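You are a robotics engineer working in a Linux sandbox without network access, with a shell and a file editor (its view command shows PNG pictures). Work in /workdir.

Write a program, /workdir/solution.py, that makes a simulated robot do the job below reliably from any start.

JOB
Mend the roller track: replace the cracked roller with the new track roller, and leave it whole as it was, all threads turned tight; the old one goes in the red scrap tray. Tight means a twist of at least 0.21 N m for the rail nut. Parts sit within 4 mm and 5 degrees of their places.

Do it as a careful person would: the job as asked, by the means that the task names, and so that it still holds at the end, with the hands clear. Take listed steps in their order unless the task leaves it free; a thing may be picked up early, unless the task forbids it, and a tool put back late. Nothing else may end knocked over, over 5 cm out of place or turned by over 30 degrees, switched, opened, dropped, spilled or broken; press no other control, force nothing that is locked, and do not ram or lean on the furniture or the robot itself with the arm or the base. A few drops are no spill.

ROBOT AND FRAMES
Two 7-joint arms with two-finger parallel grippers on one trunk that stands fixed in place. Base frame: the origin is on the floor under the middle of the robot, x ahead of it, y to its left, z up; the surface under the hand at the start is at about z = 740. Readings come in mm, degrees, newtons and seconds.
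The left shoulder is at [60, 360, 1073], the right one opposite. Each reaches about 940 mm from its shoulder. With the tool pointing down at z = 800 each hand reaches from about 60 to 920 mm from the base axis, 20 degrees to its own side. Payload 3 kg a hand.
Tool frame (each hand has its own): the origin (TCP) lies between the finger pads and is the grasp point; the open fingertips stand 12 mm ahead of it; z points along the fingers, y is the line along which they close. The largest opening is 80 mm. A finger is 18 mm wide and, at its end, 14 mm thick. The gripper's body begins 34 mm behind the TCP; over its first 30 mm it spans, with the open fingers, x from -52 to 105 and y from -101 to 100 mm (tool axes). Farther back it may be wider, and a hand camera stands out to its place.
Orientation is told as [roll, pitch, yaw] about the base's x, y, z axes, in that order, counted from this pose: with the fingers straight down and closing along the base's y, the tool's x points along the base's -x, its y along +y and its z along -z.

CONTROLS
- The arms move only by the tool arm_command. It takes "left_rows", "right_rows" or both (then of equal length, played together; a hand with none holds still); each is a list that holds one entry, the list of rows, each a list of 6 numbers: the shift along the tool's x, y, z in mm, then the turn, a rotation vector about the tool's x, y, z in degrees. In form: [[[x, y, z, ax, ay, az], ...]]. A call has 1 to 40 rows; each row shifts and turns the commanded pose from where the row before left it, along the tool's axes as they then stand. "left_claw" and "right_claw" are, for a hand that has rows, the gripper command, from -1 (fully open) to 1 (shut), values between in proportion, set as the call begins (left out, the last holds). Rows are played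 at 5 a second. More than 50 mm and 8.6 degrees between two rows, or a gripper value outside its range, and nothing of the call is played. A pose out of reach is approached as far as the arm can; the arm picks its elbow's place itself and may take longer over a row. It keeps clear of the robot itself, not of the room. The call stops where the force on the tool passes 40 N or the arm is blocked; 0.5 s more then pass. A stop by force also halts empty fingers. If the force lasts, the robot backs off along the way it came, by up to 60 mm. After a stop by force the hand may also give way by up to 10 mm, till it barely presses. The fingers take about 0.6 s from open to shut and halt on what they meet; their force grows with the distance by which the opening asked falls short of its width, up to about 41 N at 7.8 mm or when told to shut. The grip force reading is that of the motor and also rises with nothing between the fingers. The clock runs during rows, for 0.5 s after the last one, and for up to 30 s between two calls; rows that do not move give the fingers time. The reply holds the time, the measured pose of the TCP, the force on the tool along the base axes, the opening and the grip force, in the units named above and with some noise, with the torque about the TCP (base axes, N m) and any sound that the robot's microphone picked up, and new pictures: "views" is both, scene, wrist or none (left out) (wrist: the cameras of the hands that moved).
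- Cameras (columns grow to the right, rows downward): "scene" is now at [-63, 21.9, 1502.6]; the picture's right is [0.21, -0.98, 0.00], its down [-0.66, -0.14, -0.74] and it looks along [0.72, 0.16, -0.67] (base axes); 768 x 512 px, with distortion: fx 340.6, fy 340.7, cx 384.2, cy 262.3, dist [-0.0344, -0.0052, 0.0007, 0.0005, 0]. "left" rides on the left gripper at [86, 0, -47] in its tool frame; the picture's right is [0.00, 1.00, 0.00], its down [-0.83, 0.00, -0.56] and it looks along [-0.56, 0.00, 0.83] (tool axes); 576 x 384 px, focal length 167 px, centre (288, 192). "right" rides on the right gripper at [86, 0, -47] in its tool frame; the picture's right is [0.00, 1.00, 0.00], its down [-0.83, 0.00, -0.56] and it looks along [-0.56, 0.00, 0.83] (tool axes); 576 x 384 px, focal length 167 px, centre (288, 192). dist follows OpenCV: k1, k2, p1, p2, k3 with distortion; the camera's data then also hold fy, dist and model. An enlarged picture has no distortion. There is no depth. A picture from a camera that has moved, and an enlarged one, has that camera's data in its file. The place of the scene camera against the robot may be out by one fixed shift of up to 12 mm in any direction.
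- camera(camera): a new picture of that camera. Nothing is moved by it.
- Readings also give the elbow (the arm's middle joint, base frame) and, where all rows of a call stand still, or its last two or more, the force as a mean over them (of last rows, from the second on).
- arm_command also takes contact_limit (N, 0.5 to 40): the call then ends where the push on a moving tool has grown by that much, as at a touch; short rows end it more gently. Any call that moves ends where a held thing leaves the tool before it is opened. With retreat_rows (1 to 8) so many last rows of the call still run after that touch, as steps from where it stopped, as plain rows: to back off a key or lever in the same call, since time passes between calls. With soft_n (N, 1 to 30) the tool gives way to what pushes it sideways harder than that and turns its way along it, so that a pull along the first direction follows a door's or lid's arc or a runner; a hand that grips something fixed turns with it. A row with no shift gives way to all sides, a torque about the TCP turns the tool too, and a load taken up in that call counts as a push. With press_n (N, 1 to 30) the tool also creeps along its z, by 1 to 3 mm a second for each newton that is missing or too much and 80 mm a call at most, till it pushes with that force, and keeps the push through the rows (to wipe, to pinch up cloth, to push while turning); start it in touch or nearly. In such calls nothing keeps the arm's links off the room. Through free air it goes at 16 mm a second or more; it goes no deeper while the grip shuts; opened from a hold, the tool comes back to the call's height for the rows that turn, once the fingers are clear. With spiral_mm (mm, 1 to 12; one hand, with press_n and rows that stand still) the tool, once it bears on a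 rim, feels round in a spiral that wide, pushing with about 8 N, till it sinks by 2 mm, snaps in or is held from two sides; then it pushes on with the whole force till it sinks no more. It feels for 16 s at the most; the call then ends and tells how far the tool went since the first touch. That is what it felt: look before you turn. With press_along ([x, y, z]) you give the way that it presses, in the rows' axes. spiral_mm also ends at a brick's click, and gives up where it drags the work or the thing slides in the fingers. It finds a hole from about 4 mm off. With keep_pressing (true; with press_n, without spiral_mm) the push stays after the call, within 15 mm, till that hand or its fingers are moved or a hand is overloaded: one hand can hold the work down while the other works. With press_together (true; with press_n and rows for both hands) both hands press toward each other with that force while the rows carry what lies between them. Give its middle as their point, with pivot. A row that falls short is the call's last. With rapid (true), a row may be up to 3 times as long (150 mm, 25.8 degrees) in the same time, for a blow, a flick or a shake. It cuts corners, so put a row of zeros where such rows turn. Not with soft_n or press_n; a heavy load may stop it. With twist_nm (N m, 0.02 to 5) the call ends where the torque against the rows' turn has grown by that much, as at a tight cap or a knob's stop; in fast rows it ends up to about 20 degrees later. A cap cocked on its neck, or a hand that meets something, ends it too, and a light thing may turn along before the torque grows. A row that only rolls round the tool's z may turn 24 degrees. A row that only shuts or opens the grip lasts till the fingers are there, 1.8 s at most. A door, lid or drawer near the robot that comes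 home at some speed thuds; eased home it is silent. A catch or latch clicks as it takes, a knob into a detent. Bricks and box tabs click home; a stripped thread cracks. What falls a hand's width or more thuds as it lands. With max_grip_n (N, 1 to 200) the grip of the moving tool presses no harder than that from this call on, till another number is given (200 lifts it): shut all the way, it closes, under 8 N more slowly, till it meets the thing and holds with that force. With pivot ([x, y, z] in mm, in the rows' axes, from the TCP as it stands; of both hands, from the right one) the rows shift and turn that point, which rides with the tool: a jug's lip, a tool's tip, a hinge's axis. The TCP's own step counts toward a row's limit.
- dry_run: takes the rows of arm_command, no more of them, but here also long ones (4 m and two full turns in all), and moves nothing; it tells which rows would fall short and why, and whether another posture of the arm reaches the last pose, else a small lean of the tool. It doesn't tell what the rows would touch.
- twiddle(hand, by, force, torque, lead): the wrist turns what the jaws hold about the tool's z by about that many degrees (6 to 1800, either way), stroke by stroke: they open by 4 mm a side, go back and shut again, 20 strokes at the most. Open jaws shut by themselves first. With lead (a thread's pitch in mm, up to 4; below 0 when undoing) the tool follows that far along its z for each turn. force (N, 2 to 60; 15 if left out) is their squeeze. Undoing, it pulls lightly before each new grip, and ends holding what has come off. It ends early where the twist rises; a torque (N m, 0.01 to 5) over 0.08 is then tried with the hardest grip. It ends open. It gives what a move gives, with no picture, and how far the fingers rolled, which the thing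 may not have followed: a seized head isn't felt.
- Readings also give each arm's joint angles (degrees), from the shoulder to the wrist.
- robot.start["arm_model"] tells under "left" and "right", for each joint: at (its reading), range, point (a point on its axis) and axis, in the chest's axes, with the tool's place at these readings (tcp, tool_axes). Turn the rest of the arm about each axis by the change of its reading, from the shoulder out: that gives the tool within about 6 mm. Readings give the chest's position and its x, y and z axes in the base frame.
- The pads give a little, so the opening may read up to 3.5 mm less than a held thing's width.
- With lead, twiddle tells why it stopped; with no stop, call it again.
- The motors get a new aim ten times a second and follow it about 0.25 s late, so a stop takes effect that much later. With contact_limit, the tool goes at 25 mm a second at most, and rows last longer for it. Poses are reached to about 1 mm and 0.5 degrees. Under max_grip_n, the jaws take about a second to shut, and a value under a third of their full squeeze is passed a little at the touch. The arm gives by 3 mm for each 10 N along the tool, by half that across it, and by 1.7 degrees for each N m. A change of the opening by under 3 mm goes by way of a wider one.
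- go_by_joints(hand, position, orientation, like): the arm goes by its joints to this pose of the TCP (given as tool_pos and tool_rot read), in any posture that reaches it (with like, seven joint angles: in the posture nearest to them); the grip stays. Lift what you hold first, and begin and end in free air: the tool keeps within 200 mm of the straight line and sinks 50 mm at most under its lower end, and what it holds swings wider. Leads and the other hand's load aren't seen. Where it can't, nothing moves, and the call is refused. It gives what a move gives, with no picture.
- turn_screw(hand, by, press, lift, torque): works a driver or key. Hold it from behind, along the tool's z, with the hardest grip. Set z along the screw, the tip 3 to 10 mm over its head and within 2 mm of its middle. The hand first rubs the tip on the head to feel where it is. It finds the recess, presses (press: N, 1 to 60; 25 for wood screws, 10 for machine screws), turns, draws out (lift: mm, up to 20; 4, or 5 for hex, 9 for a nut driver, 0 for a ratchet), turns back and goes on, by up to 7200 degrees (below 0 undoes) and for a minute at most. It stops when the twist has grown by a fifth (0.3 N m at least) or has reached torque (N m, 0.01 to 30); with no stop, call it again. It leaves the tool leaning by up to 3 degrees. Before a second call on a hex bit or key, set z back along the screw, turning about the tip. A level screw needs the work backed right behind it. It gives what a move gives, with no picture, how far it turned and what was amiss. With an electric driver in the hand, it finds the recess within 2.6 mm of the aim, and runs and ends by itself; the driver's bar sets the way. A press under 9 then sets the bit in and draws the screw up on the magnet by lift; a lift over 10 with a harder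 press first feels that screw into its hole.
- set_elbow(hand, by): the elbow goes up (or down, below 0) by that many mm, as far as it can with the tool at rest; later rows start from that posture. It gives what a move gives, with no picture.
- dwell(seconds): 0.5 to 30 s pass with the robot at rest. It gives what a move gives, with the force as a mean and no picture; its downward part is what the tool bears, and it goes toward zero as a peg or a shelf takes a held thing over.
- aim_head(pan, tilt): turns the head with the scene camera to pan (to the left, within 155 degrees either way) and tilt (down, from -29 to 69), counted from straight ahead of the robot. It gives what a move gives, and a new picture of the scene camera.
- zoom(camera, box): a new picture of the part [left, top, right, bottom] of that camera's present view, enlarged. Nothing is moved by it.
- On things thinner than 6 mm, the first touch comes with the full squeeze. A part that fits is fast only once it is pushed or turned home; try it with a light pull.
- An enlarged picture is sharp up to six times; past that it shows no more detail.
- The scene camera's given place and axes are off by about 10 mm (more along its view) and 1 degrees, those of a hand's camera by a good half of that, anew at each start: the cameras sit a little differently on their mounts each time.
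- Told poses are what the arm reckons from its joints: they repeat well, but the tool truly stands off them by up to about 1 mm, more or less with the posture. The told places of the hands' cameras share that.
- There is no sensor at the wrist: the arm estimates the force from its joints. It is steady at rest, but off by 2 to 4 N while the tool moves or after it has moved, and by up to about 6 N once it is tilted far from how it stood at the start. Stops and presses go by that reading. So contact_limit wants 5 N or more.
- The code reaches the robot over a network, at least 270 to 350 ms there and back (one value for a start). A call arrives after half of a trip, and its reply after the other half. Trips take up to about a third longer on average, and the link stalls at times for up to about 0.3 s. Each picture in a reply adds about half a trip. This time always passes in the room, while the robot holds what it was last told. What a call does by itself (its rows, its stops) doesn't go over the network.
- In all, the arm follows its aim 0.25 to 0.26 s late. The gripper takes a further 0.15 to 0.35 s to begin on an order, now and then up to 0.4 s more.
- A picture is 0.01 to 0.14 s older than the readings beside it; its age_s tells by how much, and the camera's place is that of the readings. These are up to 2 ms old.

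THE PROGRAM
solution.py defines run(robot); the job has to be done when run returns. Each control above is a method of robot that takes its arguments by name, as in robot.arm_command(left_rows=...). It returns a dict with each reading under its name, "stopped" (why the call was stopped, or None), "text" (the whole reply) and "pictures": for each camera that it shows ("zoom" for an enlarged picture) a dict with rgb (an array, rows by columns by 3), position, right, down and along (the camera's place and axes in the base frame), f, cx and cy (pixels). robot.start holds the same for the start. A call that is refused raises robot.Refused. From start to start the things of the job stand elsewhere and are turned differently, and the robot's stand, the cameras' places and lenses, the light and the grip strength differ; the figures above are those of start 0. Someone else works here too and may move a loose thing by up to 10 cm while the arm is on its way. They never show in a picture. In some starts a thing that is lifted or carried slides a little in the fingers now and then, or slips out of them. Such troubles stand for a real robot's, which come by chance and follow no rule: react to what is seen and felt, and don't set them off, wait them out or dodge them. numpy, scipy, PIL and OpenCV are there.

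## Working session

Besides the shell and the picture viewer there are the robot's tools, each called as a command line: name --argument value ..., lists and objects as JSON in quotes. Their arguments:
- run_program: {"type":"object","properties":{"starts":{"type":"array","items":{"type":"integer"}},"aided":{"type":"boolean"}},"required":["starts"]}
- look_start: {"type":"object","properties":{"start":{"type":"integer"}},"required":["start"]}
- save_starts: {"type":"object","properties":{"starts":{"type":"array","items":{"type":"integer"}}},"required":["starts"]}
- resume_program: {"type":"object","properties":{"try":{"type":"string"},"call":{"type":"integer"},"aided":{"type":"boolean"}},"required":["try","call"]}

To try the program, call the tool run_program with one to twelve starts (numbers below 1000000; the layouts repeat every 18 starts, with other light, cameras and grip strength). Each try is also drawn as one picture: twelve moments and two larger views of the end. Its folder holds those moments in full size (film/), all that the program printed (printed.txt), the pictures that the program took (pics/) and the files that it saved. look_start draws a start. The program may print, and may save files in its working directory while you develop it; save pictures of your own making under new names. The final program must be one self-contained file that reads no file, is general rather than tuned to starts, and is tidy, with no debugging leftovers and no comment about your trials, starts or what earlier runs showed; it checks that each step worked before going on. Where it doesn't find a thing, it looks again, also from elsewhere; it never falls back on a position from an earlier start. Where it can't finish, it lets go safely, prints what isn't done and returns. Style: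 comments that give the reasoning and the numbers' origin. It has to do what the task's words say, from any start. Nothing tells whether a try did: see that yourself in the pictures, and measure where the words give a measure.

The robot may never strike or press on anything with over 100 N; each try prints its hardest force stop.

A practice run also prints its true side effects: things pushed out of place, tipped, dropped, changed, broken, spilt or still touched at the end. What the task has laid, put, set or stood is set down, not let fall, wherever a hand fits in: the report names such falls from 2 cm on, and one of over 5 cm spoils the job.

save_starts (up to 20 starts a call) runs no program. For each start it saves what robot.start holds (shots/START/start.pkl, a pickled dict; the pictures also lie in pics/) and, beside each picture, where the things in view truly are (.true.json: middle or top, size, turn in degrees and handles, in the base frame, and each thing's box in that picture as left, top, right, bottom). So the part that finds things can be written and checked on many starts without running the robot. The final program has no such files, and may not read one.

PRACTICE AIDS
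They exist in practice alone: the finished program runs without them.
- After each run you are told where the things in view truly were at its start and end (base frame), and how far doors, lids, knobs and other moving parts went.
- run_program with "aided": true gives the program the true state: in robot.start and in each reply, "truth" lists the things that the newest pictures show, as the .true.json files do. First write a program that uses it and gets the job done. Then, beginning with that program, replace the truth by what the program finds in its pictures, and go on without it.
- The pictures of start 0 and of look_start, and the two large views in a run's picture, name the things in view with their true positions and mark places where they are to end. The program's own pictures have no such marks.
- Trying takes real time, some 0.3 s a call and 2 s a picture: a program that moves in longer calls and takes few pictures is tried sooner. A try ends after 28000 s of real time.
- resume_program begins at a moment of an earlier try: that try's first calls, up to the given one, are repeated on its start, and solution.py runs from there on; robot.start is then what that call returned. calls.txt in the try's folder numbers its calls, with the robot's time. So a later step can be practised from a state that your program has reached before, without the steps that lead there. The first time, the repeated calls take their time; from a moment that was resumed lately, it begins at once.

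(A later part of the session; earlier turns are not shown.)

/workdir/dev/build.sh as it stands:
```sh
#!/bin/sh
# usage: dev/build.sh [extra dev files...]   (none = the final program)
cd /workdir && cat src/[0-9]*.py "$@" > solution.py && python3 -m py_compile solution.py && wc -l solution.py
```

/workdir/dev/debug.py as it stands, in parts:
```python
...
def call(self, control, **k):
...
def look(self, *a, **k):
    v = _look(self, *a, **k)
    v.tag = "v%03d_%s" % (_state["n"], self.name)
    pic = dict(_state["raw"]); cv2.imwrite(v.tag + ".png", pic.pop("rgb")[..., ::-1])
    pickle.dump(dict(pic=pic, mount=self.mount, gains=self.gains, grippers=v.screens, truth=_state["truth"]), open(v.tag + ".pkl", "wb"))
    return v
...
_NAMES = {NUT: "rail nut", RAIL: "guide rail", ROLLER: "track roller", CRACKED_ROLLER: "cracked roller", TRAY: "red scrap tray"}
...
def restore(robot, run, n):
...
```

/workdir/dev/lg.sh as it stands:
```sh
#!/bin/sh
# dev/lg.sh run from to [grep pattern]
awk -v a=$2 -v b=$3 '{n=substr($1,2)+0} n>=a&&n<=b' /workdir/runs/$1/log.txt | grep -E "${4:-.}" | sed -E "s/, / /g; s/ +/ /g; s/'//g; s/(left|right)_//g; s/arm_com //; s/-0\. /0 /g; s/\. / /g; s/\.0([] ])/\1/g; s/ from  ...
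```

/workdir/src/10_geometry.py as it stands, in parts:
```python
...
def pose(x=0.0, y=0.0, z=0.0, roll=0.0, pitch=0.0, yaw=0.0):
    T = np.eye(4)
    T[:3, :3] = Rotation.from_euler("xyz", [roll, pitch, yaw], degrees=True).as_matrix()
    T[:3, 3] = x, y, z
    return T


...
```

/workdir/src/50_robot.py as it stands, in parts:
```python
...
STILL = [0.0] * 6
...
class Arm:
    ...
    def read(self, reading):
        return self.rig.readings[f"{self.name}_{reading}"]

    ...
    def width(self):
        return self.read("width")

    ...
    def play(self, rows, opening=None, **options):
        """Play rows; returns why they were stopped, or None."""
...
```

View /workdir/runs/018_start33/film.png

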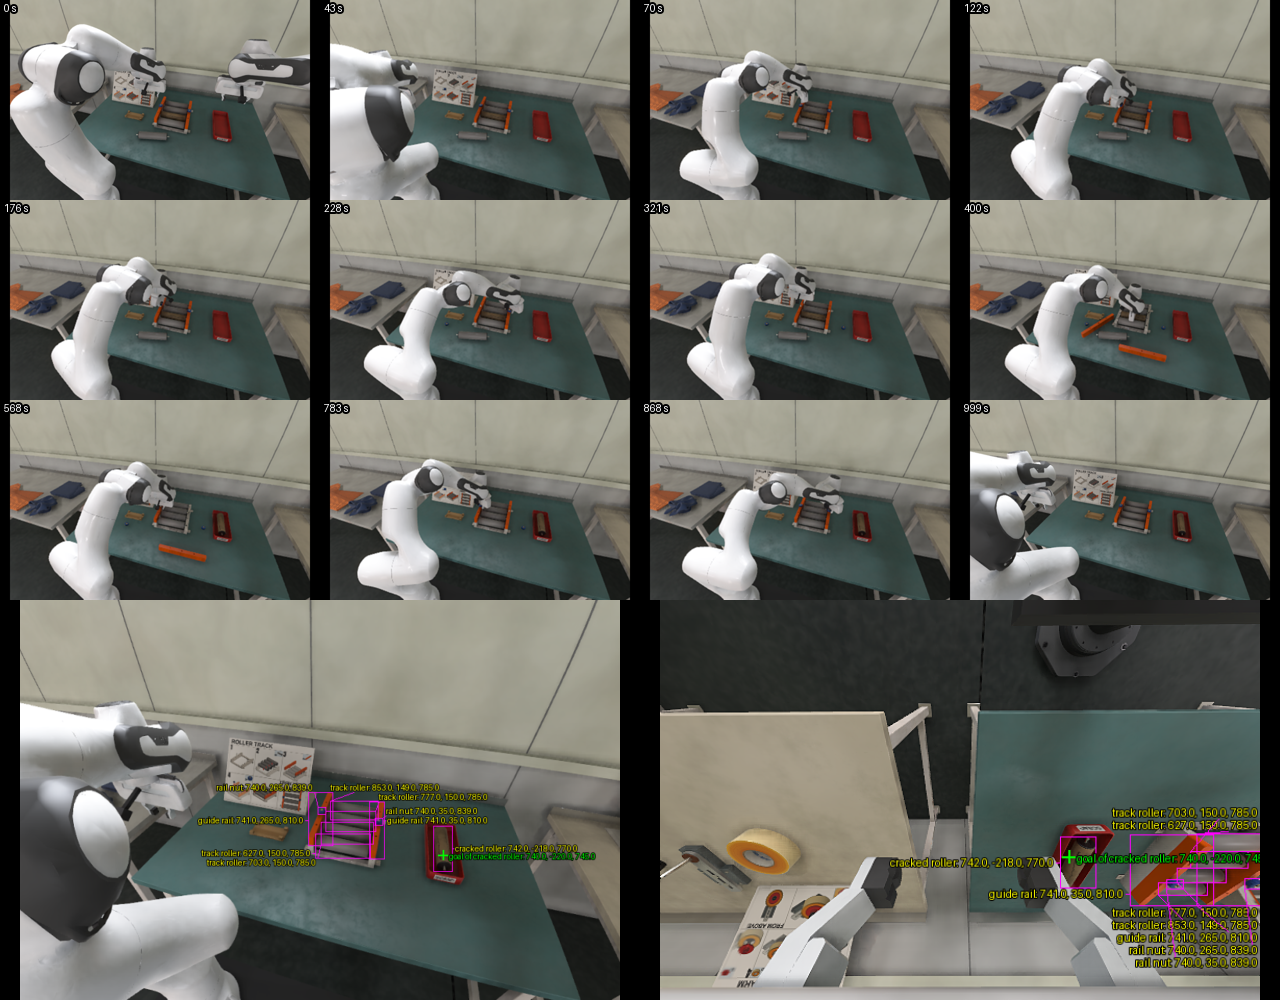

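```bash
cd /workdir && dev/lg.sh 018_start33 240 280 "match|twiddle|STOP" | cut -c1-260; ls runs/018_start33/state*; cat > dev/x1.py <<'EOF'
def torque(j, n=14, s=0.5):
    return [j.rig.call("dwell", seconds=s)["left_wrist_torque"][2] for _ in range(n)]
def true(j, part):
    j.rig.left.camera.look(); t = min([t for t in _state["truth"] if t["name"] == _NAMES[part.shape] and "centre" in t], key=lambda t: np.linalg.norm(part.pose[:3, 3] - t["centre"]))
    return t["centre"], t["yaw"], t["tilt"]
def run(robot):
    j = restore(robot, "018_start33", 279); a = j.rig.left; nut = j.nuts[1]; nut.pose = nut.home
    P = builtins.print
    for s in (0.5, 2): t = torque(j, 10, s); P("open", s, "%.3f %.3f" % (np.mean(t), np.std(t)))
    a.play([STILL] * 3 + [[0, 0, 0.07, 0, 0, 20]] * 10, 0, max_grip_n=200)
    a.play([STILL] * 3 + [[0, 0, 0, 0, 0, -18]] * 10, 42); a.play([STILL] * 5, 0)
    for i in range(13):
        t = torque(j); P(a.read("tool_rot")[2], true(j, nut)[1], "%.2f" % np.mean(t), a.width(), end=" | ")
        a.play([[0, 0, 0, 0, 0, 8]])
    a.play([STILL], 42); P("\nopen", true(j, nut), "%.2f" % np.mean(torque(j)))
EOF
dev/build.sh dev/debug.py dev/x1.py
```

```text
[241 650] match rail nut [v241_left] 0.49 [548.7 487.8 750.2 -0.1 -0.7 -29.4] TRUE [551 486 749] yaw 60 tilt 0
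[244 659] match rail nut [v244_left] 0.54 [741.8 266.7 865.4 -0.3 0.1 39 ] TRUE [743 267 864] yaw 128 tilt 1
[248 664] match rail nut [v248_left] 0.59 [739.4 265.1 847.5 0.1 -1 37.8] TRUE [740 265 846] yaw 128 tilt 0
[252 672] match rail nut [v252_left] 0.76 [740 266.5 846.6 0.2 -1 38.1] TRUE [740 265 846] yaw 128 tilt 0
[272 771] l twiddle {hand: left by: 180 force: 20 torque: 0.35 lead: 1.25} [741 265.3 843.5] [0.1 -0.3 -33.2] [0.5 -1.5 0.7] 44.6 0.1 tz -0.15 j7 -25.6 fingers rolled: 11 strokes: 2 stopped: the twist
[273 783] l twiddle {hand: left by: 180 force: 20 torque: 0.28 lead: 1.25} [736.2 268.5 844] [-0.1 0.3 146.9] [1.5 -0.8 0.7] 45 0.1 tz -0.04 j7 -186.4 fingers rolled: 180 strokes: 2
[277 796] match rail nut [v277_left] 0.79 [739.9 266.5 839 0 0 8.3] TRUE [740 265 839] yaw 99 tilt 0
[279 803] match rail nut [v279_left] 0.69 [ 678 -90.1 748.7 0.3 -0.2 -134.8] TRUE [677 -91 749] yaw -105 tilt 0
runs/018_start33/state027.pkl
runs/018_start33/state062.pkl
runs/018_start33/state095.pkl
runs/018_start33/state110.pkl
runs/018_start33/state125.pkl
runs/018_start33/state142.pkl
runs/018_start33/state166.pkl
runs/018_start33/state187.pkl
runs/018_start33/state203.pkl
runs/018_start33/state214.pkl
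runs/018_start33/state232.pkl
runs/018_start33/state277.pkl
1377 solution.py
```

resume_program --try "018_start33" --call 314 --aided true

```text
start 33: the program crashed; ended at 910 s after 0 calls; force stops 0; side effects: none; picture: runs/019_start33/film.png
truly, at the start (base frame, mm): track roller middle [627.0, 150.0, 785.0], turned -90.0 degrees; track roller middle [490.0, 252.0, 765.0], turned 102.0 degrees; track roller middle [777.0, 150.0, 785.0], turned -90.0 degrees; track roller middle [852.0, 150.0, 785.0], turned -90.0 degrees; guide rail middle [740.0, 265.0, 810.0], turned -90.0 degrees; guide rail middle [740.0, 35.0, 810.0], turned -90.0 degrees; rail nut middle [740.0, 265.0, 839.0], turned -90.0 degrees; rail nut middle [740.0, 35.0, 839.0], turned -90.0 degrees; cracked roller middle [702.0, 150.0, 785.0], turned -90.0 degrees; red scrap tray top [740.0, -220.0, 745.0], turned -90.0 degrees; roller rest middle [660.0, 470.0, 749.0], turned -90.0 degrees; red scrap tray middle [740.0, -220.0, 760.0], turned -90.0 degrees
truly, at the end (base frame, mm): track roller middle [627.0, 150.0, 785.0], turned -90.0 degrees; track roller middle [703.0, 150.0, 785.0], turned 90.0 degrees; track roller middle [777.0, 150.0, 785.0], turned -90.0 degrees; track roller middle [853.0, 149.0, 785.0], turned -90.0 degrees; guide rail middle [741.0, 265.0, 810.0], turned -89.0 degrees; guide rail middle [741.0, 35.0, 810.0], turned -90.0 degrees; rail nut middle [740.0, 265.0, 839.0], turned 99.0 degrees; rail nut middle [740.0, 35.0, 840.0], turned -113.0 degrees; cracked roller middle [742.0, -218.0, 770.0], turned -180.0 degrees; red scrap tray top [740.0, -220.0, 745.0], turned -90.0 degrees; red scrap tray middle [740.0, -220.0,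 760.0], turned -90.0 degrees
Traceback (most recent call last):
  File "solution.py", line 1369, in run
    j = restore(robot, "018_start33", 279); a = j.rig.left; nut = j.nuts[1]; nut.pose = nut.home
  File "solution.py", line 1333, in restore
    d = _U(open("/workdir/runs/%s/state%03d.pkl" % (run, n), "rb")).load()
           ~~~~^^^^^^^^^^^^^^^^^^^^^^^^^^^^^^^^^^^^^^^^^^^^^^^^^^^
FileNotFoundError: [Errno 2] No such file or directory: '/workdir/runs/018_start33/state279.pkl'
```

```bash
cd /workdir && ls && ls dev src runs && wc -l src/*.py && cat dev/x1.py && cat dev/debug.py && cat dev/build.sh
```

```text
__pycache__
dev
log.txt
pics
runs
shots
solution.py
src
start0
dev:
base.py
build.sh
cal.pkl
debug.py
e1.py
e10.py
e11.py
e12.py
e13.py
e2.py
e3.py
e4.py
e5.py
e6.py
e7.py
e8.py
e9.py
ed.py
lay.py
lg.sh
m0.png
m1.png
mont.py
only_survey.py
ortho.py
reg.py
t1.py
t2.py
t3.py
t4.py
t5.py
t6.py
t7.py
t8.py
tv.py
v.png
w.png
x1.py

runs:
002_start13
003_start13
004_start13
005_start13
006_start13
007_start13
008_start13
009_start13
010_start13
011_start1
012_start1
013_start0
013_start1
013_start10
013_start12
013_start14
013_start15
013_start2
013_start4
013_start5
013_start7
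014_start13
015_start5
016_start0
016_start1
016_start11
016_start15
016_start5
016_start9
017_start0
017_start1
017_start15
017_start5
018_start19
018_start23
018_start30
018_start33
019_start33

src:
00_head.py
10_geometry.py
20_sizes.py
30_vision.py
40_search.py
50_robot.py
60_bench.py
70_handling.py
80_job.py
    9 src/00_head.py
   85 src/10_geometry.py
   27 src/20_sizes.py
  317 src/30_vision.py
   72 src/40_search.py
  191 src/50_robot.py
  186 src/60_bench.py
  136 src/70_handling.py
  246 src/80_job.py
 1269 total
def torque(j, n=14, s=0.5):
    return [j.rig.call("dwell", seconds=s)["left_wrist_torque"][2] for _ in range(n)]
def true(j, part):
    j.rig.left.camera.look(); t = min([t for t in _state["truth"] if t["name"] == _NAMES[part.shape] and "centre" in t], key=lambda t: np.linalg.norm(part.pose[:3, 3] - t["centre"]))
    return t["centre"], t["yaw"], t["tilt"]
def run(robot):
    j = restore(robot, "018_start33", 279); a = j.rig.left; nut = j.nuts[1]; nut.pose = nut.home
    P = builtins.print
    for s in (0.5, 2): t = torque(j, 10, s); P("open", s, "%.3f %.3f" % (np.mean(t), np.std(t)))
    a.play([STILL] * 3 + [[0, 0, 0.07, 0, 0, 20]] * 10, 0, max_grip_n=200)
    a.play([STILL] * 3 + [[0, 0, 0, 0, 0, -18]] * 10, 42); a.play([STILL] * 5, 0)
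    for i in range(13):
        t = torque(j); P(a.read("tool_rot")[2], true(j, nut)[1], "%.2f" % np.mean(t), a.width(), end=" | ")
        a.play([[0, 0, 0, 0, 0, 8]])
    a.play([STILL], 42); P("\nopen", true(j, nut), "%.2f" % np.mean(torque(j)))


# ---- development only: logs and pictures ----
import pickle, time, builtins
_log = open("log.txt", "w"); _state = dict(n=0, clock=0, truth=None, pic=0, job=None)
np.set_printoptions(precision=1, suppress=True, linewidth=200)
def log(*a):
    builtins.print("[%d %.0f]" % (_state["n"], _state["clock"]), *a, file=_log, flush=True)
def print(*a):
    log("##", *a)
    if str(a[0]).startswith(("Next", "Setback")) and _state["job"] and hasattr(_state["job"], "nuts"): dump(_state["job"])
    if not str(a[0]).startswith("Next"): builtins.print("[%d %.0fs]" % (_state["n"], _state["clock"]), *a)
def six(T): return np.r_[T[:3, 3], Rotation.from_matrix(T[:3, :3]).as_euler("xyz", degrees=True)]
_call = Rig.call
def call(self, control, **k):
    r = _call(self, control, **k)
    _state["n"] += 1; _state["clock"] = self.readings["clock"]
    if control == "zoom":
        _state["truth"] = r.get("truth"); _state["raw"] = r["pictures"]["zoom"]
        return r
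    h = "right" if "right_rows" in k or k.get("hand") == "right" else "left"
    o = self.readings
    ex = [l[:160] for l in r["text"].split("\n") if not l.startswith(("clock", "left_", "right_", "chest", "head", "truth"))]
    log(h[0], control[:7], {a: (len(b[0]) if a.endswith("rows") else round(b, 2) if isinstance(b, float) else b) for a, b in k.items()},
        *[o[h + x] for x in ("_tool_pos", "_tool_rot", "_contact_force", "_width", "_finger_force")], "tz", o[h + "_wrist_torque"][2], "j7", o[h + "_joint angles"][6], *ex)
    return r
Rig.call = call
_look = Camera.look
def look(self, *a, **k):
    v = _look(self, *a, **k)
    v.tag = "v%03d_%s" % (_state["n"], self.name)
    pic = dict(_state["raw"]); cv2.imwrite(v.tag + ".png", pic.pop("rgb")[..., ::-1])
    pickle.dump(dict(pic=pic, mount=self.mount, gains=self.gains, grippers=v.screens, truth=_state["truth"]), open(v.tag + ".pkl", "wb"))
    return v
Camera.look = look
_NAMES = {NUT: "rail nut", RAIL: "guide rail", ROLLER: "track roller", CRACKED_ROLLER: "cracked roller", TRAY: "red scrap tray"}
_match = match
def match(shape, views, start, freedom):
    T, s = _match(shape, views, start, freedom)
    c = [t for t in _state["truth"] or [] if t["name"] == _NAMES[shape] and "centre" in t]
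    tr = ""
    if c:
        t = min(c, key=lambda t: np.linalg.norm(T[:3, 3] - t["centre"])); tr = "TRUE %s yaw %s tilt %s" % (t["centre"], t["yaw"], t["tilt"])
    if s > 0.25 or views[0].f > 400 or "scene" not in views[0].tag and views[0].f > 180:
        log("   match", _NAMES[shape], [v.tag for v in views], "%.2f" % s, six(T), "from", six(start), tr)
    return T, s
_check = Handler.check_hold
def check_hold(self, arm, *a, **k):
    r = _check(self, arm, *a, **k); log("   held", arm.load.name, six(arm.held)[[0, 2, 4]]); return r
Handler.check_hold = check_hold
_SHAPES = [NUT, RAIL, ROLLER, CRACKED_ROLLER, TRAY]
class _P(pickle.Pickler):
    def persistent_id(self, o):
        return next((str(i) for i, s in enumerate(_SHAPES) if s is o), None)
class _U(pickle.Unpickler):
    def persistent_load(self, i): return _SHAPES[int(i)]
def dump(j):
    P = j.bench.parts; r = j.rig
    with open("state%03d.pkl" % _state["n"], "wb") as f:
        _P(f).dump(dict(parts=[(p.name, p.shape, p.home, p.pose, p.spot) for p in P], ground=j.bench.ground, track=j.bench.track,
            cams=[(c.mount, c.gains) for c in (r.scene, r.left.camera, r.right.camera)],
            loads=[(P.index(a.load) if a.load else None, a.held) for a in r.arms]))
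def restore(robot, run, n):
    d = _U(open("/workdir/runs/%s/state%03d.pkl" % (run, n), "rb")).load()
    class R:
        def __getattr__(s, k): return getattr(robot, k)
    w = R(); w.start = dict(robot.dwell(seconds=0.5))
    w.start["pictures"] = {c: robot.camera(camera=c)["pictures"][c] for c in ("scene", "left", "right")}
    j = Job(w); r = j.rig; _state["n"] = n + 4; _state["job"] = j
    for name, shape, home, T, spot in d["parts"]:
        p = Part(name, shape, home); p.pose, p.spot = T, spot; j.bench.parts.append(p)
    P = j.bench.parts; j.bench.ground, j.bench.track = d["ground"], d["track"]
    j.rails, j.nuts, j.cracked, j.new, j.tray = P[:2], P[2:4], P[4], P[-2], P[-1]
    for c, (m, g) in zip((r.scene, r.left.camera, r.right.camera), d["cams"]): c.mount, c.gains = m, g
    for a, (i, held) in zip(r.arms, d["loads"]): a.load, a.held = None if i is None else P[i], held
    return j
def resume(robot, run, n, first, last=99):
    j = restore(robot, run, n); steps = list(j.steps())[first:last + 1]; j.steps = lambda: steps; j.work(); print("done")
_survey = Job.survey
def survey(self):
    _state["job"] = self
    try:
        _survey(self)
    finally:
        for c in (self.rig.scene, self.rig.left.camera, self.rig.right.camera): log("mount", c.name, difference(np.eye(4), c.mount), c.gains * 100)
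        b = self.bench; r = b.relief(None, 0)
        for p in b.parts:
            log("part", p.name, six(p.pose), None if p.spot is None else six(p.spot))
        im = cv2.applyColorMap(np.uint8(np.clip((r - TABLE_Z) * 2, 0, 255)), cv2.COLORMAP_JET)
        for p in b.parts:
            if p.spot is not None: im[b.cells(apply(p.spot, p.points()))] = 255
        cv2.imwrite("map.png", im[::-1, ::-1])
Job.survey = survey
#!/bin/sh
# usage: dev/build.sh [extra dev files...]   (none = the final program)
cd /workdir && cat src/[0-9]*.py "$@" > solution.py && python3 -m py_compile solution.py && wc -l solution.py
```

```bash
cd /workdir && cat src/00_head.py src/10_geometry.py src/20_sizes.py src/30_vision.py
```

```text
"""Mend the roller track: nuts off, rails off, cracked roller to the tray, new roller in, rails
on, nuts on and tight.

The track is bolted down, so it serves as the gauge against which the cameras are corrected.
The left hand does the work on the track. The tray is beyond its reach, so it lays the cracked
roller on the table for the right hand. Every part is looked at just before it is gripped, in
the fingers before it is fitted, and again once it has been let go.
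"""

import cv2
import numpy as np
from scipy import ndimage
from scipy.optimize import least_squares
from scipy.spatial.transform import Rotation


# --------------------------------------------------------------------------------------------
# Poses: 4 x 4 matrices in mm; angles in degrees.
# --------------------------------------------------------------------------------------------

def pose(x=0.0, y=0.0, z=0.0, roll=0.0, pitch=0.0, yaw=0.0):
    T = np.eye(4)
    T[:3, :3] = Rotation.from_euler("xyz", [roll, pitch, yaw], degrees=True).as_matrix()
    T[:3, 3] = x, y, z
    return T


def inverse(T):
    return np.linalg.inv(T)


def apply(T, points):
    return np.asarray(points, float) @ T[:3, :3].T + T[:3, 3]


def nudged(T, step):
    """T shifted by step[:3] and turned about its own origin by step[3:], both in base axes."""
    moved = T.copy()
    moved[:3, :3] = Rotation.from_rotvec(step[3:], degrees=True).as_matrix() @ T[:3, :3]
    moved[:3, 3] += step[:3]
    return moved


def difference(A, B):
    """The step that nudges A to B."""
    turn = Rotation.from_matrix(B[:3, :3] @ A[:3, :3].T).as_rotvec(degrees=True)
    return np.r_[B[:3, 3] - A[:3, 3], turn]


def raised(T, by):
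    return pose(z=by) @ T


def at_height(T, z):
    return raised(T, z - T[2, 3])


def placed(T, at):
    """T shifted to the place of another pose."""
    return pose(*(at[:3, 3] - T[:3, 3])) @ T


def heading(T):
    return np.degrees(np.arctan2(T[1, 0], T[0, 0]))


def wrap(angle, period=360.0):
    return (angle + period / 2) % period - period / 2


def angle_between(a, b):
    return np.degrees(np.arctan2(np.linalg.norm(np.cross(a, b)), np.dot(a, b)))


def ramp(value, zero, one):
    return np.clip((value - zero) / (one - zero), 0.0, 1.0)


def grid(*axes):
    return np.stack(np.meshgrid(*axes, indexing="ij"), -1).reshape(-1, len(axes))


def box_corners(low, high):
    return grid(*zip(low, high))


def box_points(low, high, step=6.0):
    """Points on the surface of a box."""
    low, high = np.asarray(low, float), np.asarray(high, float)
    points = grid(*[np.linspace(a, b, int(np.ceil((b - a) / step)) + 1) for a, b in zip(low, high)])
    return points[((points == low) | (points == high)).any(1)]


UP = np.array([0.0, 0.0, 1.0])
# --------------------------------------------------------------------------------------------
# Sizes of the parts (mm), as measured on them. A part's frame lies at its middle with z up and
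# x along its length; the track's frame lies on the table under its middle, x along the rails.
# --------------------------------------------------------------------------------------------

TABLE_Z = 740.0
NUT_RADIUS, NUT_HEIGHT, NUT_COLLAR = 15.0, 18.0, 6.0
RAIL_LENGTH, RAIL_WIDTH, RAIL_HEIGHT = 296.0, 22.0, 40.0
ROLLER_RADIUS, TUBE_LENGTH, AXLE_LENGTH = 25.0, 194.0, 233.0
TRAY_LENGTH, TRAY_WIDTH, TRAY_HEIGHT, TRAY_FLOOR = 290.0, 120.0, 40.0, 5.0
REST_HEIGHT = 18.0
FRAME_HEIGHT = 50.0
ROLLER_X, ROLLER_Z = (-112.5, -37.5, 37.5, 112.5), 45.0
DOWEL_X, DOWEL_TOP = 75.0, 62.0
STUD_Y, SHANK_TOP, STUD_TOP = 115.0, 90.0, 106.0
THREAD_PITCH, THREAD_LENGTH = 1.25, 7.8         # M8; the nut's way from the stud's tip to the rail

# The track's frame as boxes (low corner, high corner): side bars, cross bars, feet, dowels, studs.
FRAME = np.array([((x - length / 2, y - width / 2, 0), (x + length / 2, y + width / 2, height))
                  for xs, ys, length, width, height in (([0], (-STUD_Y, STUD_Y), 300, 22, FRAME_HEIGHT),
                                                        ((-140, 140), [0], 20, 208, 16),
                                                        ((-120, 120), (-138, 138), 30, 24, 8),
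                                                        ((-DOWEL_X, DOWEL_X), (-STUD_Y, STUD_Y), 6, 6, DOWEL_TOP),
                                                        ([0], (-STUD_Y, STUD_Y), 8, 8, STUD_TOP))
                  for x in xs for y in ys])




# --------------------------------------------------------------------------------------------
# Seeing: the outline of a part's model is fitted to the colour edges in one or more pictures.
# --------------------------------------------------------------------------------------------

def hue_saturation_value(rgb):
    hsv = cv2.cvtColor(np.float32(rgb).reshape(-1, 1, 3), cv2.COLOR_RGB2HSV).reshape(rgb.shape)
    return hsv[..., 0], hsv[..., 1], hsv[..., 2]


# Each gives 0..1. The limits lie midway to the nearest other colour on the bench, and are
# soft, since brightness and colour cast differ between cameras.
def orange(rgb):
    hue, saturation, value = hue_saturation_value(rgb)
    return ramp(hue, 5, 10) * ramp(hue, 38, 30) * ramp(saturation, 0.55, 0.72) * ramp(value, 35, 60)


def red(rgb):
    hue, saturation, value = hue_saturation_value(rgb)
    return ramp(abs(wrap(hue + 4)), 18, 12) * ramp(saturation, 0.35, 0.55) * ramp(value, 20, 35)


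def blue(rgb):
    hue, saturation, value = hue_saturation_value(rgb)
    return ramp(hue, 203, 213) * ramp(hue, 275, 255) * ramp(saturation, 0.25, 0.42) * ramp(value, 18, 30)


def green(rgb):
    hue, saturation, _ = hue_saturation_value(rgb)
    return ramp(hue, 70, 100) * ramp(hue, 216, 208) * ramp(saturation, 0.04, 0.12)


def table_top(rgb):
    hue, saturation, _ = hue_saturation_value(rgb)
    return ramp(hue, 135, 155) * ramp(hue, 212, 202) * ramp(saturation, 0.08, 0.14)


def brown(rgb):
    hue, saturation, _ = hue_saturation_value(rgb)
    return ramp(hue, 10, 20) * ramp(hue, 75, 55) * ramp(saturation, 0.14, 0.22) * ramp(saturation, 0.72, 0.55)


def grey(rgb):
    _, saturation, value = hue_saturation_value(rgb)
    return ramp(saturation, 0.22, 0.14) * (1 - 0.7 * green(rgb)) * ramp(value, 25, 45)


def circle(radius, corners):
    angles = np.arange(corners) * 2 * np.pi / corners
    return np.c_[radius * np.cos(angles), radius * np.sin(angles)]


def rounded_rectangle(length, width, radius):
    outline = []
    for quarter, (sx, sy) in enumerate([(1, 1), (-1, 1), (-1, -1), (1, -1)]):
        angles = np.radians(90 * quarter + np.linspace(0, 90, 4))
        outline += list(zip(sx * (length / 2 - radius) + radius * np.cos(angles),
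                            sy * (width / 2 - radius) + radius * np.sin(angles)))
    return np.array(outline)


class Prism:
    """An outline drawn out along z, kept as sample points on the edges between its faces.

    A camera sees an edge as part of the outline where just one of its two faces is turned
    toward it. Bores and uncoloured ends border on a face that never counts as seen."""

    def __init__(self, outline, bottom, top, spacing, colour, bores=(), ends=True, taper=0, frame=np.eye(4)):
        self.colour, self.ends = colour, ends
        count = len(outline)
        lid, base, unseen = count, count + 1, count + 2
        low = np.c_[outline - taper * np.sign(outline), np.full(count, bottom)]
        high = np.c_[outline, np.full(count, top)]
        normals = np.r_[np.cross(np.roll(low, -1, 0) - low, high - low), [UP * ends, -UP * ends, 0 * UP]]
        anchors = np.r_[low, [high[0], low[0], low[0]]]
        edges = []
        for i in range(count):
            j = (i + 1) % count
            edges += [(high[i], high[j], lid, i), (low[i], low[j], i, base), (low[j], high[j], i, j)]
        for x, radius in bores:
            ring = circle(radius, 20) + (x, 0)
            for a, b in zip(ring, np.roll(ring, -1, 0)):
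                edges += [(np.r_[a, top], np.r_[b, top], unseen, lid),
                          (np.r_[a, bottom], np.r_[b, bottom], base, unseen)]
        samples = []
        for a, b, left, right in edges:
            pieces = int(np.ceil(np.linalg.norm(b - a) / spacing))
            samples += [(a + (b - a) * (k + 0.5) / pieces, (b - a) / pieces, left, right)
                        for k in range(pieces)]
        points, tangents, self.left, self.right = map(np.array, zip(*samples))
        self.points, self.anchors = apply(frame, points), apply(frame, anchors)
        self.tangents, self.normals = tangents @ frame[:3, :3].T, normals @ frame[:3, :3].T
        self.half = abs(self.points).max(0)
        self.dark_beyond = np.maximum(self.left, self.right) >= (unseen if ends else lid)

    def outline(self, eye):
        """Points, tangents (part on their left) and dark-beyond flags as seen from eye."""
        facing = np.einsum("ij,ij->i", eye - self.anchors, self.normals) > 0
        sense = facing[self.left].astype(int) - facing[self.right]
        shown = sense != 0
        return self.points[shown], self.tangents[shown] * sense[shown, None], self.dark_beyond[shown]


NUT = Prism(circle(NUT_RADIUS - 0.7 * abs(np.sin(np.arange(48) * np.pi / 4)), 48),
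            NUT_COLLAR - NUT_HEIGHT / 2, NUT_HEIGHT / 2, 1.3, blue, bores=[(0, 6.3)])
RAIL = Prism(rounded_rectangle(RAIL_LENGTH, RAIL_WIDTH, 4), -RAIL_HEIGHT / 2, RAIL_HEIGHT / 2, 3, orange,
             bores=[(-DOWEL_X, 3.5), (0, 4.5), (DOWEL_X, 3.5)])
ROLLER, CRACKED_ROLLER = [Prism(circle(ROLLER_RADIUS, 48), -TUBE_LENGTH / 2, TUBE_LENGTH / 2, 4, colour,
                                ends=False, frame=pose(pitch=90)) for colour in (grey, brown)]
TRAY = Prism(rounded_rectangle(TRAY_LENGTH, TRAY_WIDTH, 10), -TRAY_HEIGHT / 2, TRAY_HEIGHT / 2, 5, red,
             taper=2)
TRACK = [(shape, pose(y=y, z=FRAME_HEIGHT + z)) for y in (STUD_Y, -STUD_Y)
         for shape, z in ((RAIL, RAIL_HEIGHT / 2), (NUT, RAIL_HEIGHT + NUT_HEIGHT / 2))]


class View:
    """An undistorted picture and where it was taken from."""

    def __init__(self, picture, mount, gains=1.0, screens=()):
        self.rgb = cv2.GaussianBlur(np.float32(picture["rgb"] * gains), (0, 0), 0.6)
        self.told = np.eye(4)
        axes = np.c_[picture["right"], picture["down"], picture["along"]]
        self.told[:3, :3] = Rotation.from_matrix(axes).as_matrix()
        self.told[:3, 3] = picture["position"]
        self.f = picture["f"]
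        self.centre = np.array([picture["cx"], picture["cy"]]) - 0.5
        self.size = np.array(self.rgb.shape[1::-1])
        self.screens = screens          # (pose, boxes) of all that may block the sight
        self.remount(mount)

    def remount(self, mount):
        """mount: where the camera truly sits, in the frame of its told place."""
        self.pose = self.told @ mount
        self.eye = self.pose[:3, 3]

    def project(self, points):
        local = (np.asarray(points) - self.eye) @ self.pose[:3, :3]
        return self.centre + self.f * local[..., :2] / np.maximum(local[..., 2:], 1e-3)

    def on_plane(self, pixels, z):
        pixels = np.atleast_2d(pixels)
        rays = np.c_[(pixels - self.centre) / self.f, np.ones(len(pixels))] @ self.pose[:3, :3].T
        return self.eye + rays * (z - self.eye[2]) / np.minimum(rays[:, 2:], -1e-3)

    def shows(self, points):
        """Whether the points lie in the picture and not behind a screen."""
        pixels = self.project(points)
        shown = ((pixels > 3) & (pixels < self.size - 4)).all(-1)
        shown &= np.linalg.norm(points - self.eye, axis=-1) > 36        # nothing nearer is pictured
        for frame, boxes in self.screens:
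            eye = apply(inverse(frame), self.eye)
            rays = apply(inverse(frame), points) - eye + 1e-9
            for low, high in boxes:
                if not ((low - 12 < eye) & (eye < high + 12)).all():    # not the camera's own housing
                    a, b = (low - eye) / rays, (high - eye) / rays
                    enter, leave = np.minimum(a, b).max(-1), np.maximum(a, b).min(-1)
                    shown &= ~((enter < leave) & (enter < 1) & (leave > 0))
        return shown

    def sample(self, pixels, image=None):
        """The picture (or an image of its size) at an n x m array of pixels."""
        pixels = np.float32(np.clip(pixels, -1, self.size))
        return cv2.remap(self.rgb if image is None else image, pixels, None, cv2.INTER_LINEAR,
                         borderMode=cv2.BORDER_REPLICATE)

    def colours(self, shape, T):
        """The colours along the core of a shape at T, as far as it is in sight."""
        core = apply(T, shape.half * grid(np.linspace(-0.7, 0.7, 15), (-0.5, 0, 0.5), [0.3]))
        return self.sample(self.project(core)[None])[0, self.shows(core)]


class Scan:
    """The edge strength along short lines across the expected outline of a shape."""

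    STEP = 0.5          # px between samples on a line
    FLANK = 5           # samples to either side at which the two colours of an edge are read

    def __init__(self, view, shape, T, reach):
        local, tangents, dark_beyond = shape.outline(apply(inverse(T), view.eye))
        shown = view.shows(apply(T, local))
        self.view, self.local, self.points = view, local[shown], apply(T, local[shown])
        self.pixels = view.project(self.points)
        along = (view.project(apply(T, self.local + 0.01 * tangents[shown])) - self.pixels) / 0.01
        length = np.linalg.norm(along, axis=1) + 1e-9
        self.normals = np.c_[-along[:, 1], along[:, 0]] / length[:, None]
        self.weights = np.minimum(length / 2, 2.0)      # samples close together in the picture tell the same
        half = int(reach / self.STEP)
        self.offsets = np.arange(-half, half + 1) * self.STEP
        self.strength = np.zeros((len(self.points), len(self.offsets)))
        if len(self.points):
            self.strength = self.measure(shape, half, dark_beyond[shown, None])

    def measure(self, shape, half, dark_beyond):
        flank = self.FLANK
        line = np.arange(-half - flank, half + flank + 1) * self.STEP
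        colours = self.view.sample(self.pixels[:, None] + line[:, None] * self.normals[:, None])
        inner, outer = colours[:, :-2 * flank], colours[:, 2 * flank:]
        slope = np.linalg.norm(colours[:, 2:] - colours[:, :-2], axis=2)[:, flank - 1:1 - flank]
        darker = ramp(outer.max(2) / (inner.max(2) + 1), 0.95, 0.75)
        # A glossy flank mirrors its surroundings, so a strong edge counts even where the colour fades.
        fitting = 0.4 + 0.6 * shape.colour(inner)
        if shape.ends:
            fitting *= np.maximum((1 - shape.colour(outer)) * np.where(dark_beyond, shape.colour(inner), 1),
                                  dark_beyond * darker)
        else:
            fitting *= (1 - 0.6 * green(inner)) * (1 - orange(inner)) * np.where(dark_beyond, 0.3 + 0.7 * darker, 1)
        self.slope = slope
        return slope * fitting

    def jacobian(self, origin):
        """How far each line's edge moves (px) for each unit of a nudge about origin."""
        steps = [np.broadcast_to(axis, self.points.shape) for axis in np.eye(3)]
        steps += [np.radians(np.cross(axis, self.points - origin)) for axis in np.eye(3)]
        return np.stack([((self.view.project(self.points + 0.01 * step) - self.pixels) * self.normals).sum(1)
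                         for step in steps], 1) / 0.01

    def edges(self):
        """The offset of the strongest edge on each line, and its weight (0 if there is none)."""
        rows = np.arange(len(self.points))
        if not len(rows):
            return np.zeros(0), np.zeros(0)
        slope = self.slope
        crest = (slope[:, 1:-1] >= slope[:, :-2]) & (slope[:, 1:-1] > slope[:, 2:])
        strength = self.strength[:, 1:-1] * crest
        best = strength.argmax(1)
        before, peak, after = [slope[rows, best + k] for k in range(3)]
        shift = np.clip(0.5 * (after - before) / np.maximum(2 * peak - before - after, 1e-6), -1, 1)
        return self.offsets[best + 1] + shift * self.STEP, self.weights * ramp(strength[rows, best], 3, 8)


def scan_all(parts, views, T, reach):
    return [Scan(view, shape, T @ place, reach) for view in views for shape, place in parts]


def fit(parts, views, start, freedom):
    """Fit a rigid group of (shape, place in the group) to the views.

    The columns of freedom are the nudges by which the start may be off. Returns the pose and
    the share of its outline that lies on an edge."""
    T, total = start, np.zeros(freedom.shape[1])
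    random = np.random.default_rng(0)

    def slopes(scans):
        return np.concatenate([scan.jacobian(T[:3, 3]) for scan in scans]) @ freedom

    # First the outline is moved as a whole, so that single stray edges can't mislead it.
    for share in (1.0, 0.35):
        J = slopes(scan_all(parts, views, T, 1))
        if len(J) < 12:
            return start, 0.0
        reach = np.clip(2 * share * np.percentile(np.linalg.norm(J, axis=1), 80), 4, 70)
        scans = scan_all(parts, views, T, reach)
        merit = np.concatenate([scan.weights[:, None] * scan.strength ** 2 / (scan.strength ** 2 + 100)
                                for scan in scans])
        best, spread = np.zeros(len(total)), share
        for blur in np.geomspace(max(reach / 8, 1.0), 1.0, 7):
            smooth = ndimage.gaussian_filter1d(merit, blur / Scan.STEP, axis=1, mode="constant")
            smooth[:, [0, -1]] = 0
            trials = np.r_[[best], best + spread * random.standard_normal((300, len(best)))]
            columns = np.clip(np.rint(trials @ J.T / Scan.STEP).astype(int) + merit.shape[1] // 2,
                              0, merit.shape[1] - 1)
            score = smooth[np.arange(len(J)), columns].sum(1)
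            best = trials[np.argmax(score * (1 - 0.01 * ((total + trials) ** 2).sum(1)))]
            spread *= 0.6
        T, total = nudged(T, freedom @ best), total + best

    # Then least squares on the nearest edges, with less and less say for the outliers.
    for reach, tolerance in ((5, 2.0), (4, 1.2), (3, 0.8), (2.5, 0.6)):
        scans = scan_all(parts, views, T, reach)
        offsets, weights = map(np.concatenate, zip(*[scan.edges() for scan in scans]))
        J, step = slopes(scans), np.zeros(len(total))
        for _ in range(4):
            say = weights / (1 + ((offsets - J @ step) / tolerance) ** 2)
            step = np.linalg.solve(J.T @ (J * say[:, None]) + np.eye(len(step)), J.T @ (say * offsets) - total)
        T, total = nudged(T, freedom @ step), total + step
    expected = sum(scan.weights.sum() for scan in scans)
    return T, weights[abs(offsets - J @ step) < 1.2].sum() / max(expected, 12)


def leeway(x=0, y=0, z=0, roll=0, pitch=0, yaw=0, axes=np.eye(4)):
    """A freedom for fit: so many mm and degrees along and about the axes of a pose."""
    sizes = np.array([x, y, z, roll, pitch, yaw], float)
    return (np.kron(np.eye(2), axes[:3, :3]) * sizes)[:, sizes > 0]


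def calibrate(sightings, parts, track, mount_error, part_freedom):
    """Find how a camera truly sits on its mount, from views of the track.

    sightings: (view, pose of the track as fitted in that view alone). Every part may move by
    part_freedom from its place on the track. Returns the mount and the parts' poses."""
    count = part_freedom.shape[1]
    mount_scale = np.repeat(mount_error, 3)

    def unpack(x):
        steps = x[6:].reshape(len(parts), count)
        return (nudged(np.eye(4), x[:6] * mount_scale),
                [nudged(track @ place, part_freedom @ step) for (_, place), step in zip(parts, steps)])

    def residuals(x, matches):
        mount, poses = unpack(x)
        for view, _ in sightings:
            view.remount(mount)
        return np.concatenate([0.3 * x] + [
            np.sqrt(weights) * (((scan.view.project(apply(poses[i], scan.local)) - scan.pixels)
                                 * scan.normals).sum(1) - offsets) for i, scan, offsets, weights in matches])

    x = np.zeros(6 + count * len(parts))
    expected = [[seen @ place for _, place in parts] for _, seen in sightings]
    for loss in ("soft_l1", "cauchy", "cauchy"):
        scans = [(i, Scan(view, shape, poses[i], 3)) for (view, _), poses in zip(sightings, expected)
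                 for i, (shape, _) in enumerate(parts)]
        matches = [(i, scan, *scan.edges()) for i, scan in scans]
        x = least_squares(residuals, x, args=(matches,), loss=loss, f_scale=0.6, max_nfev=40).x
        residuals(x, matches)
        expected = [unpack(x)[1]] * len(sightings)
    return unpack(x)
```

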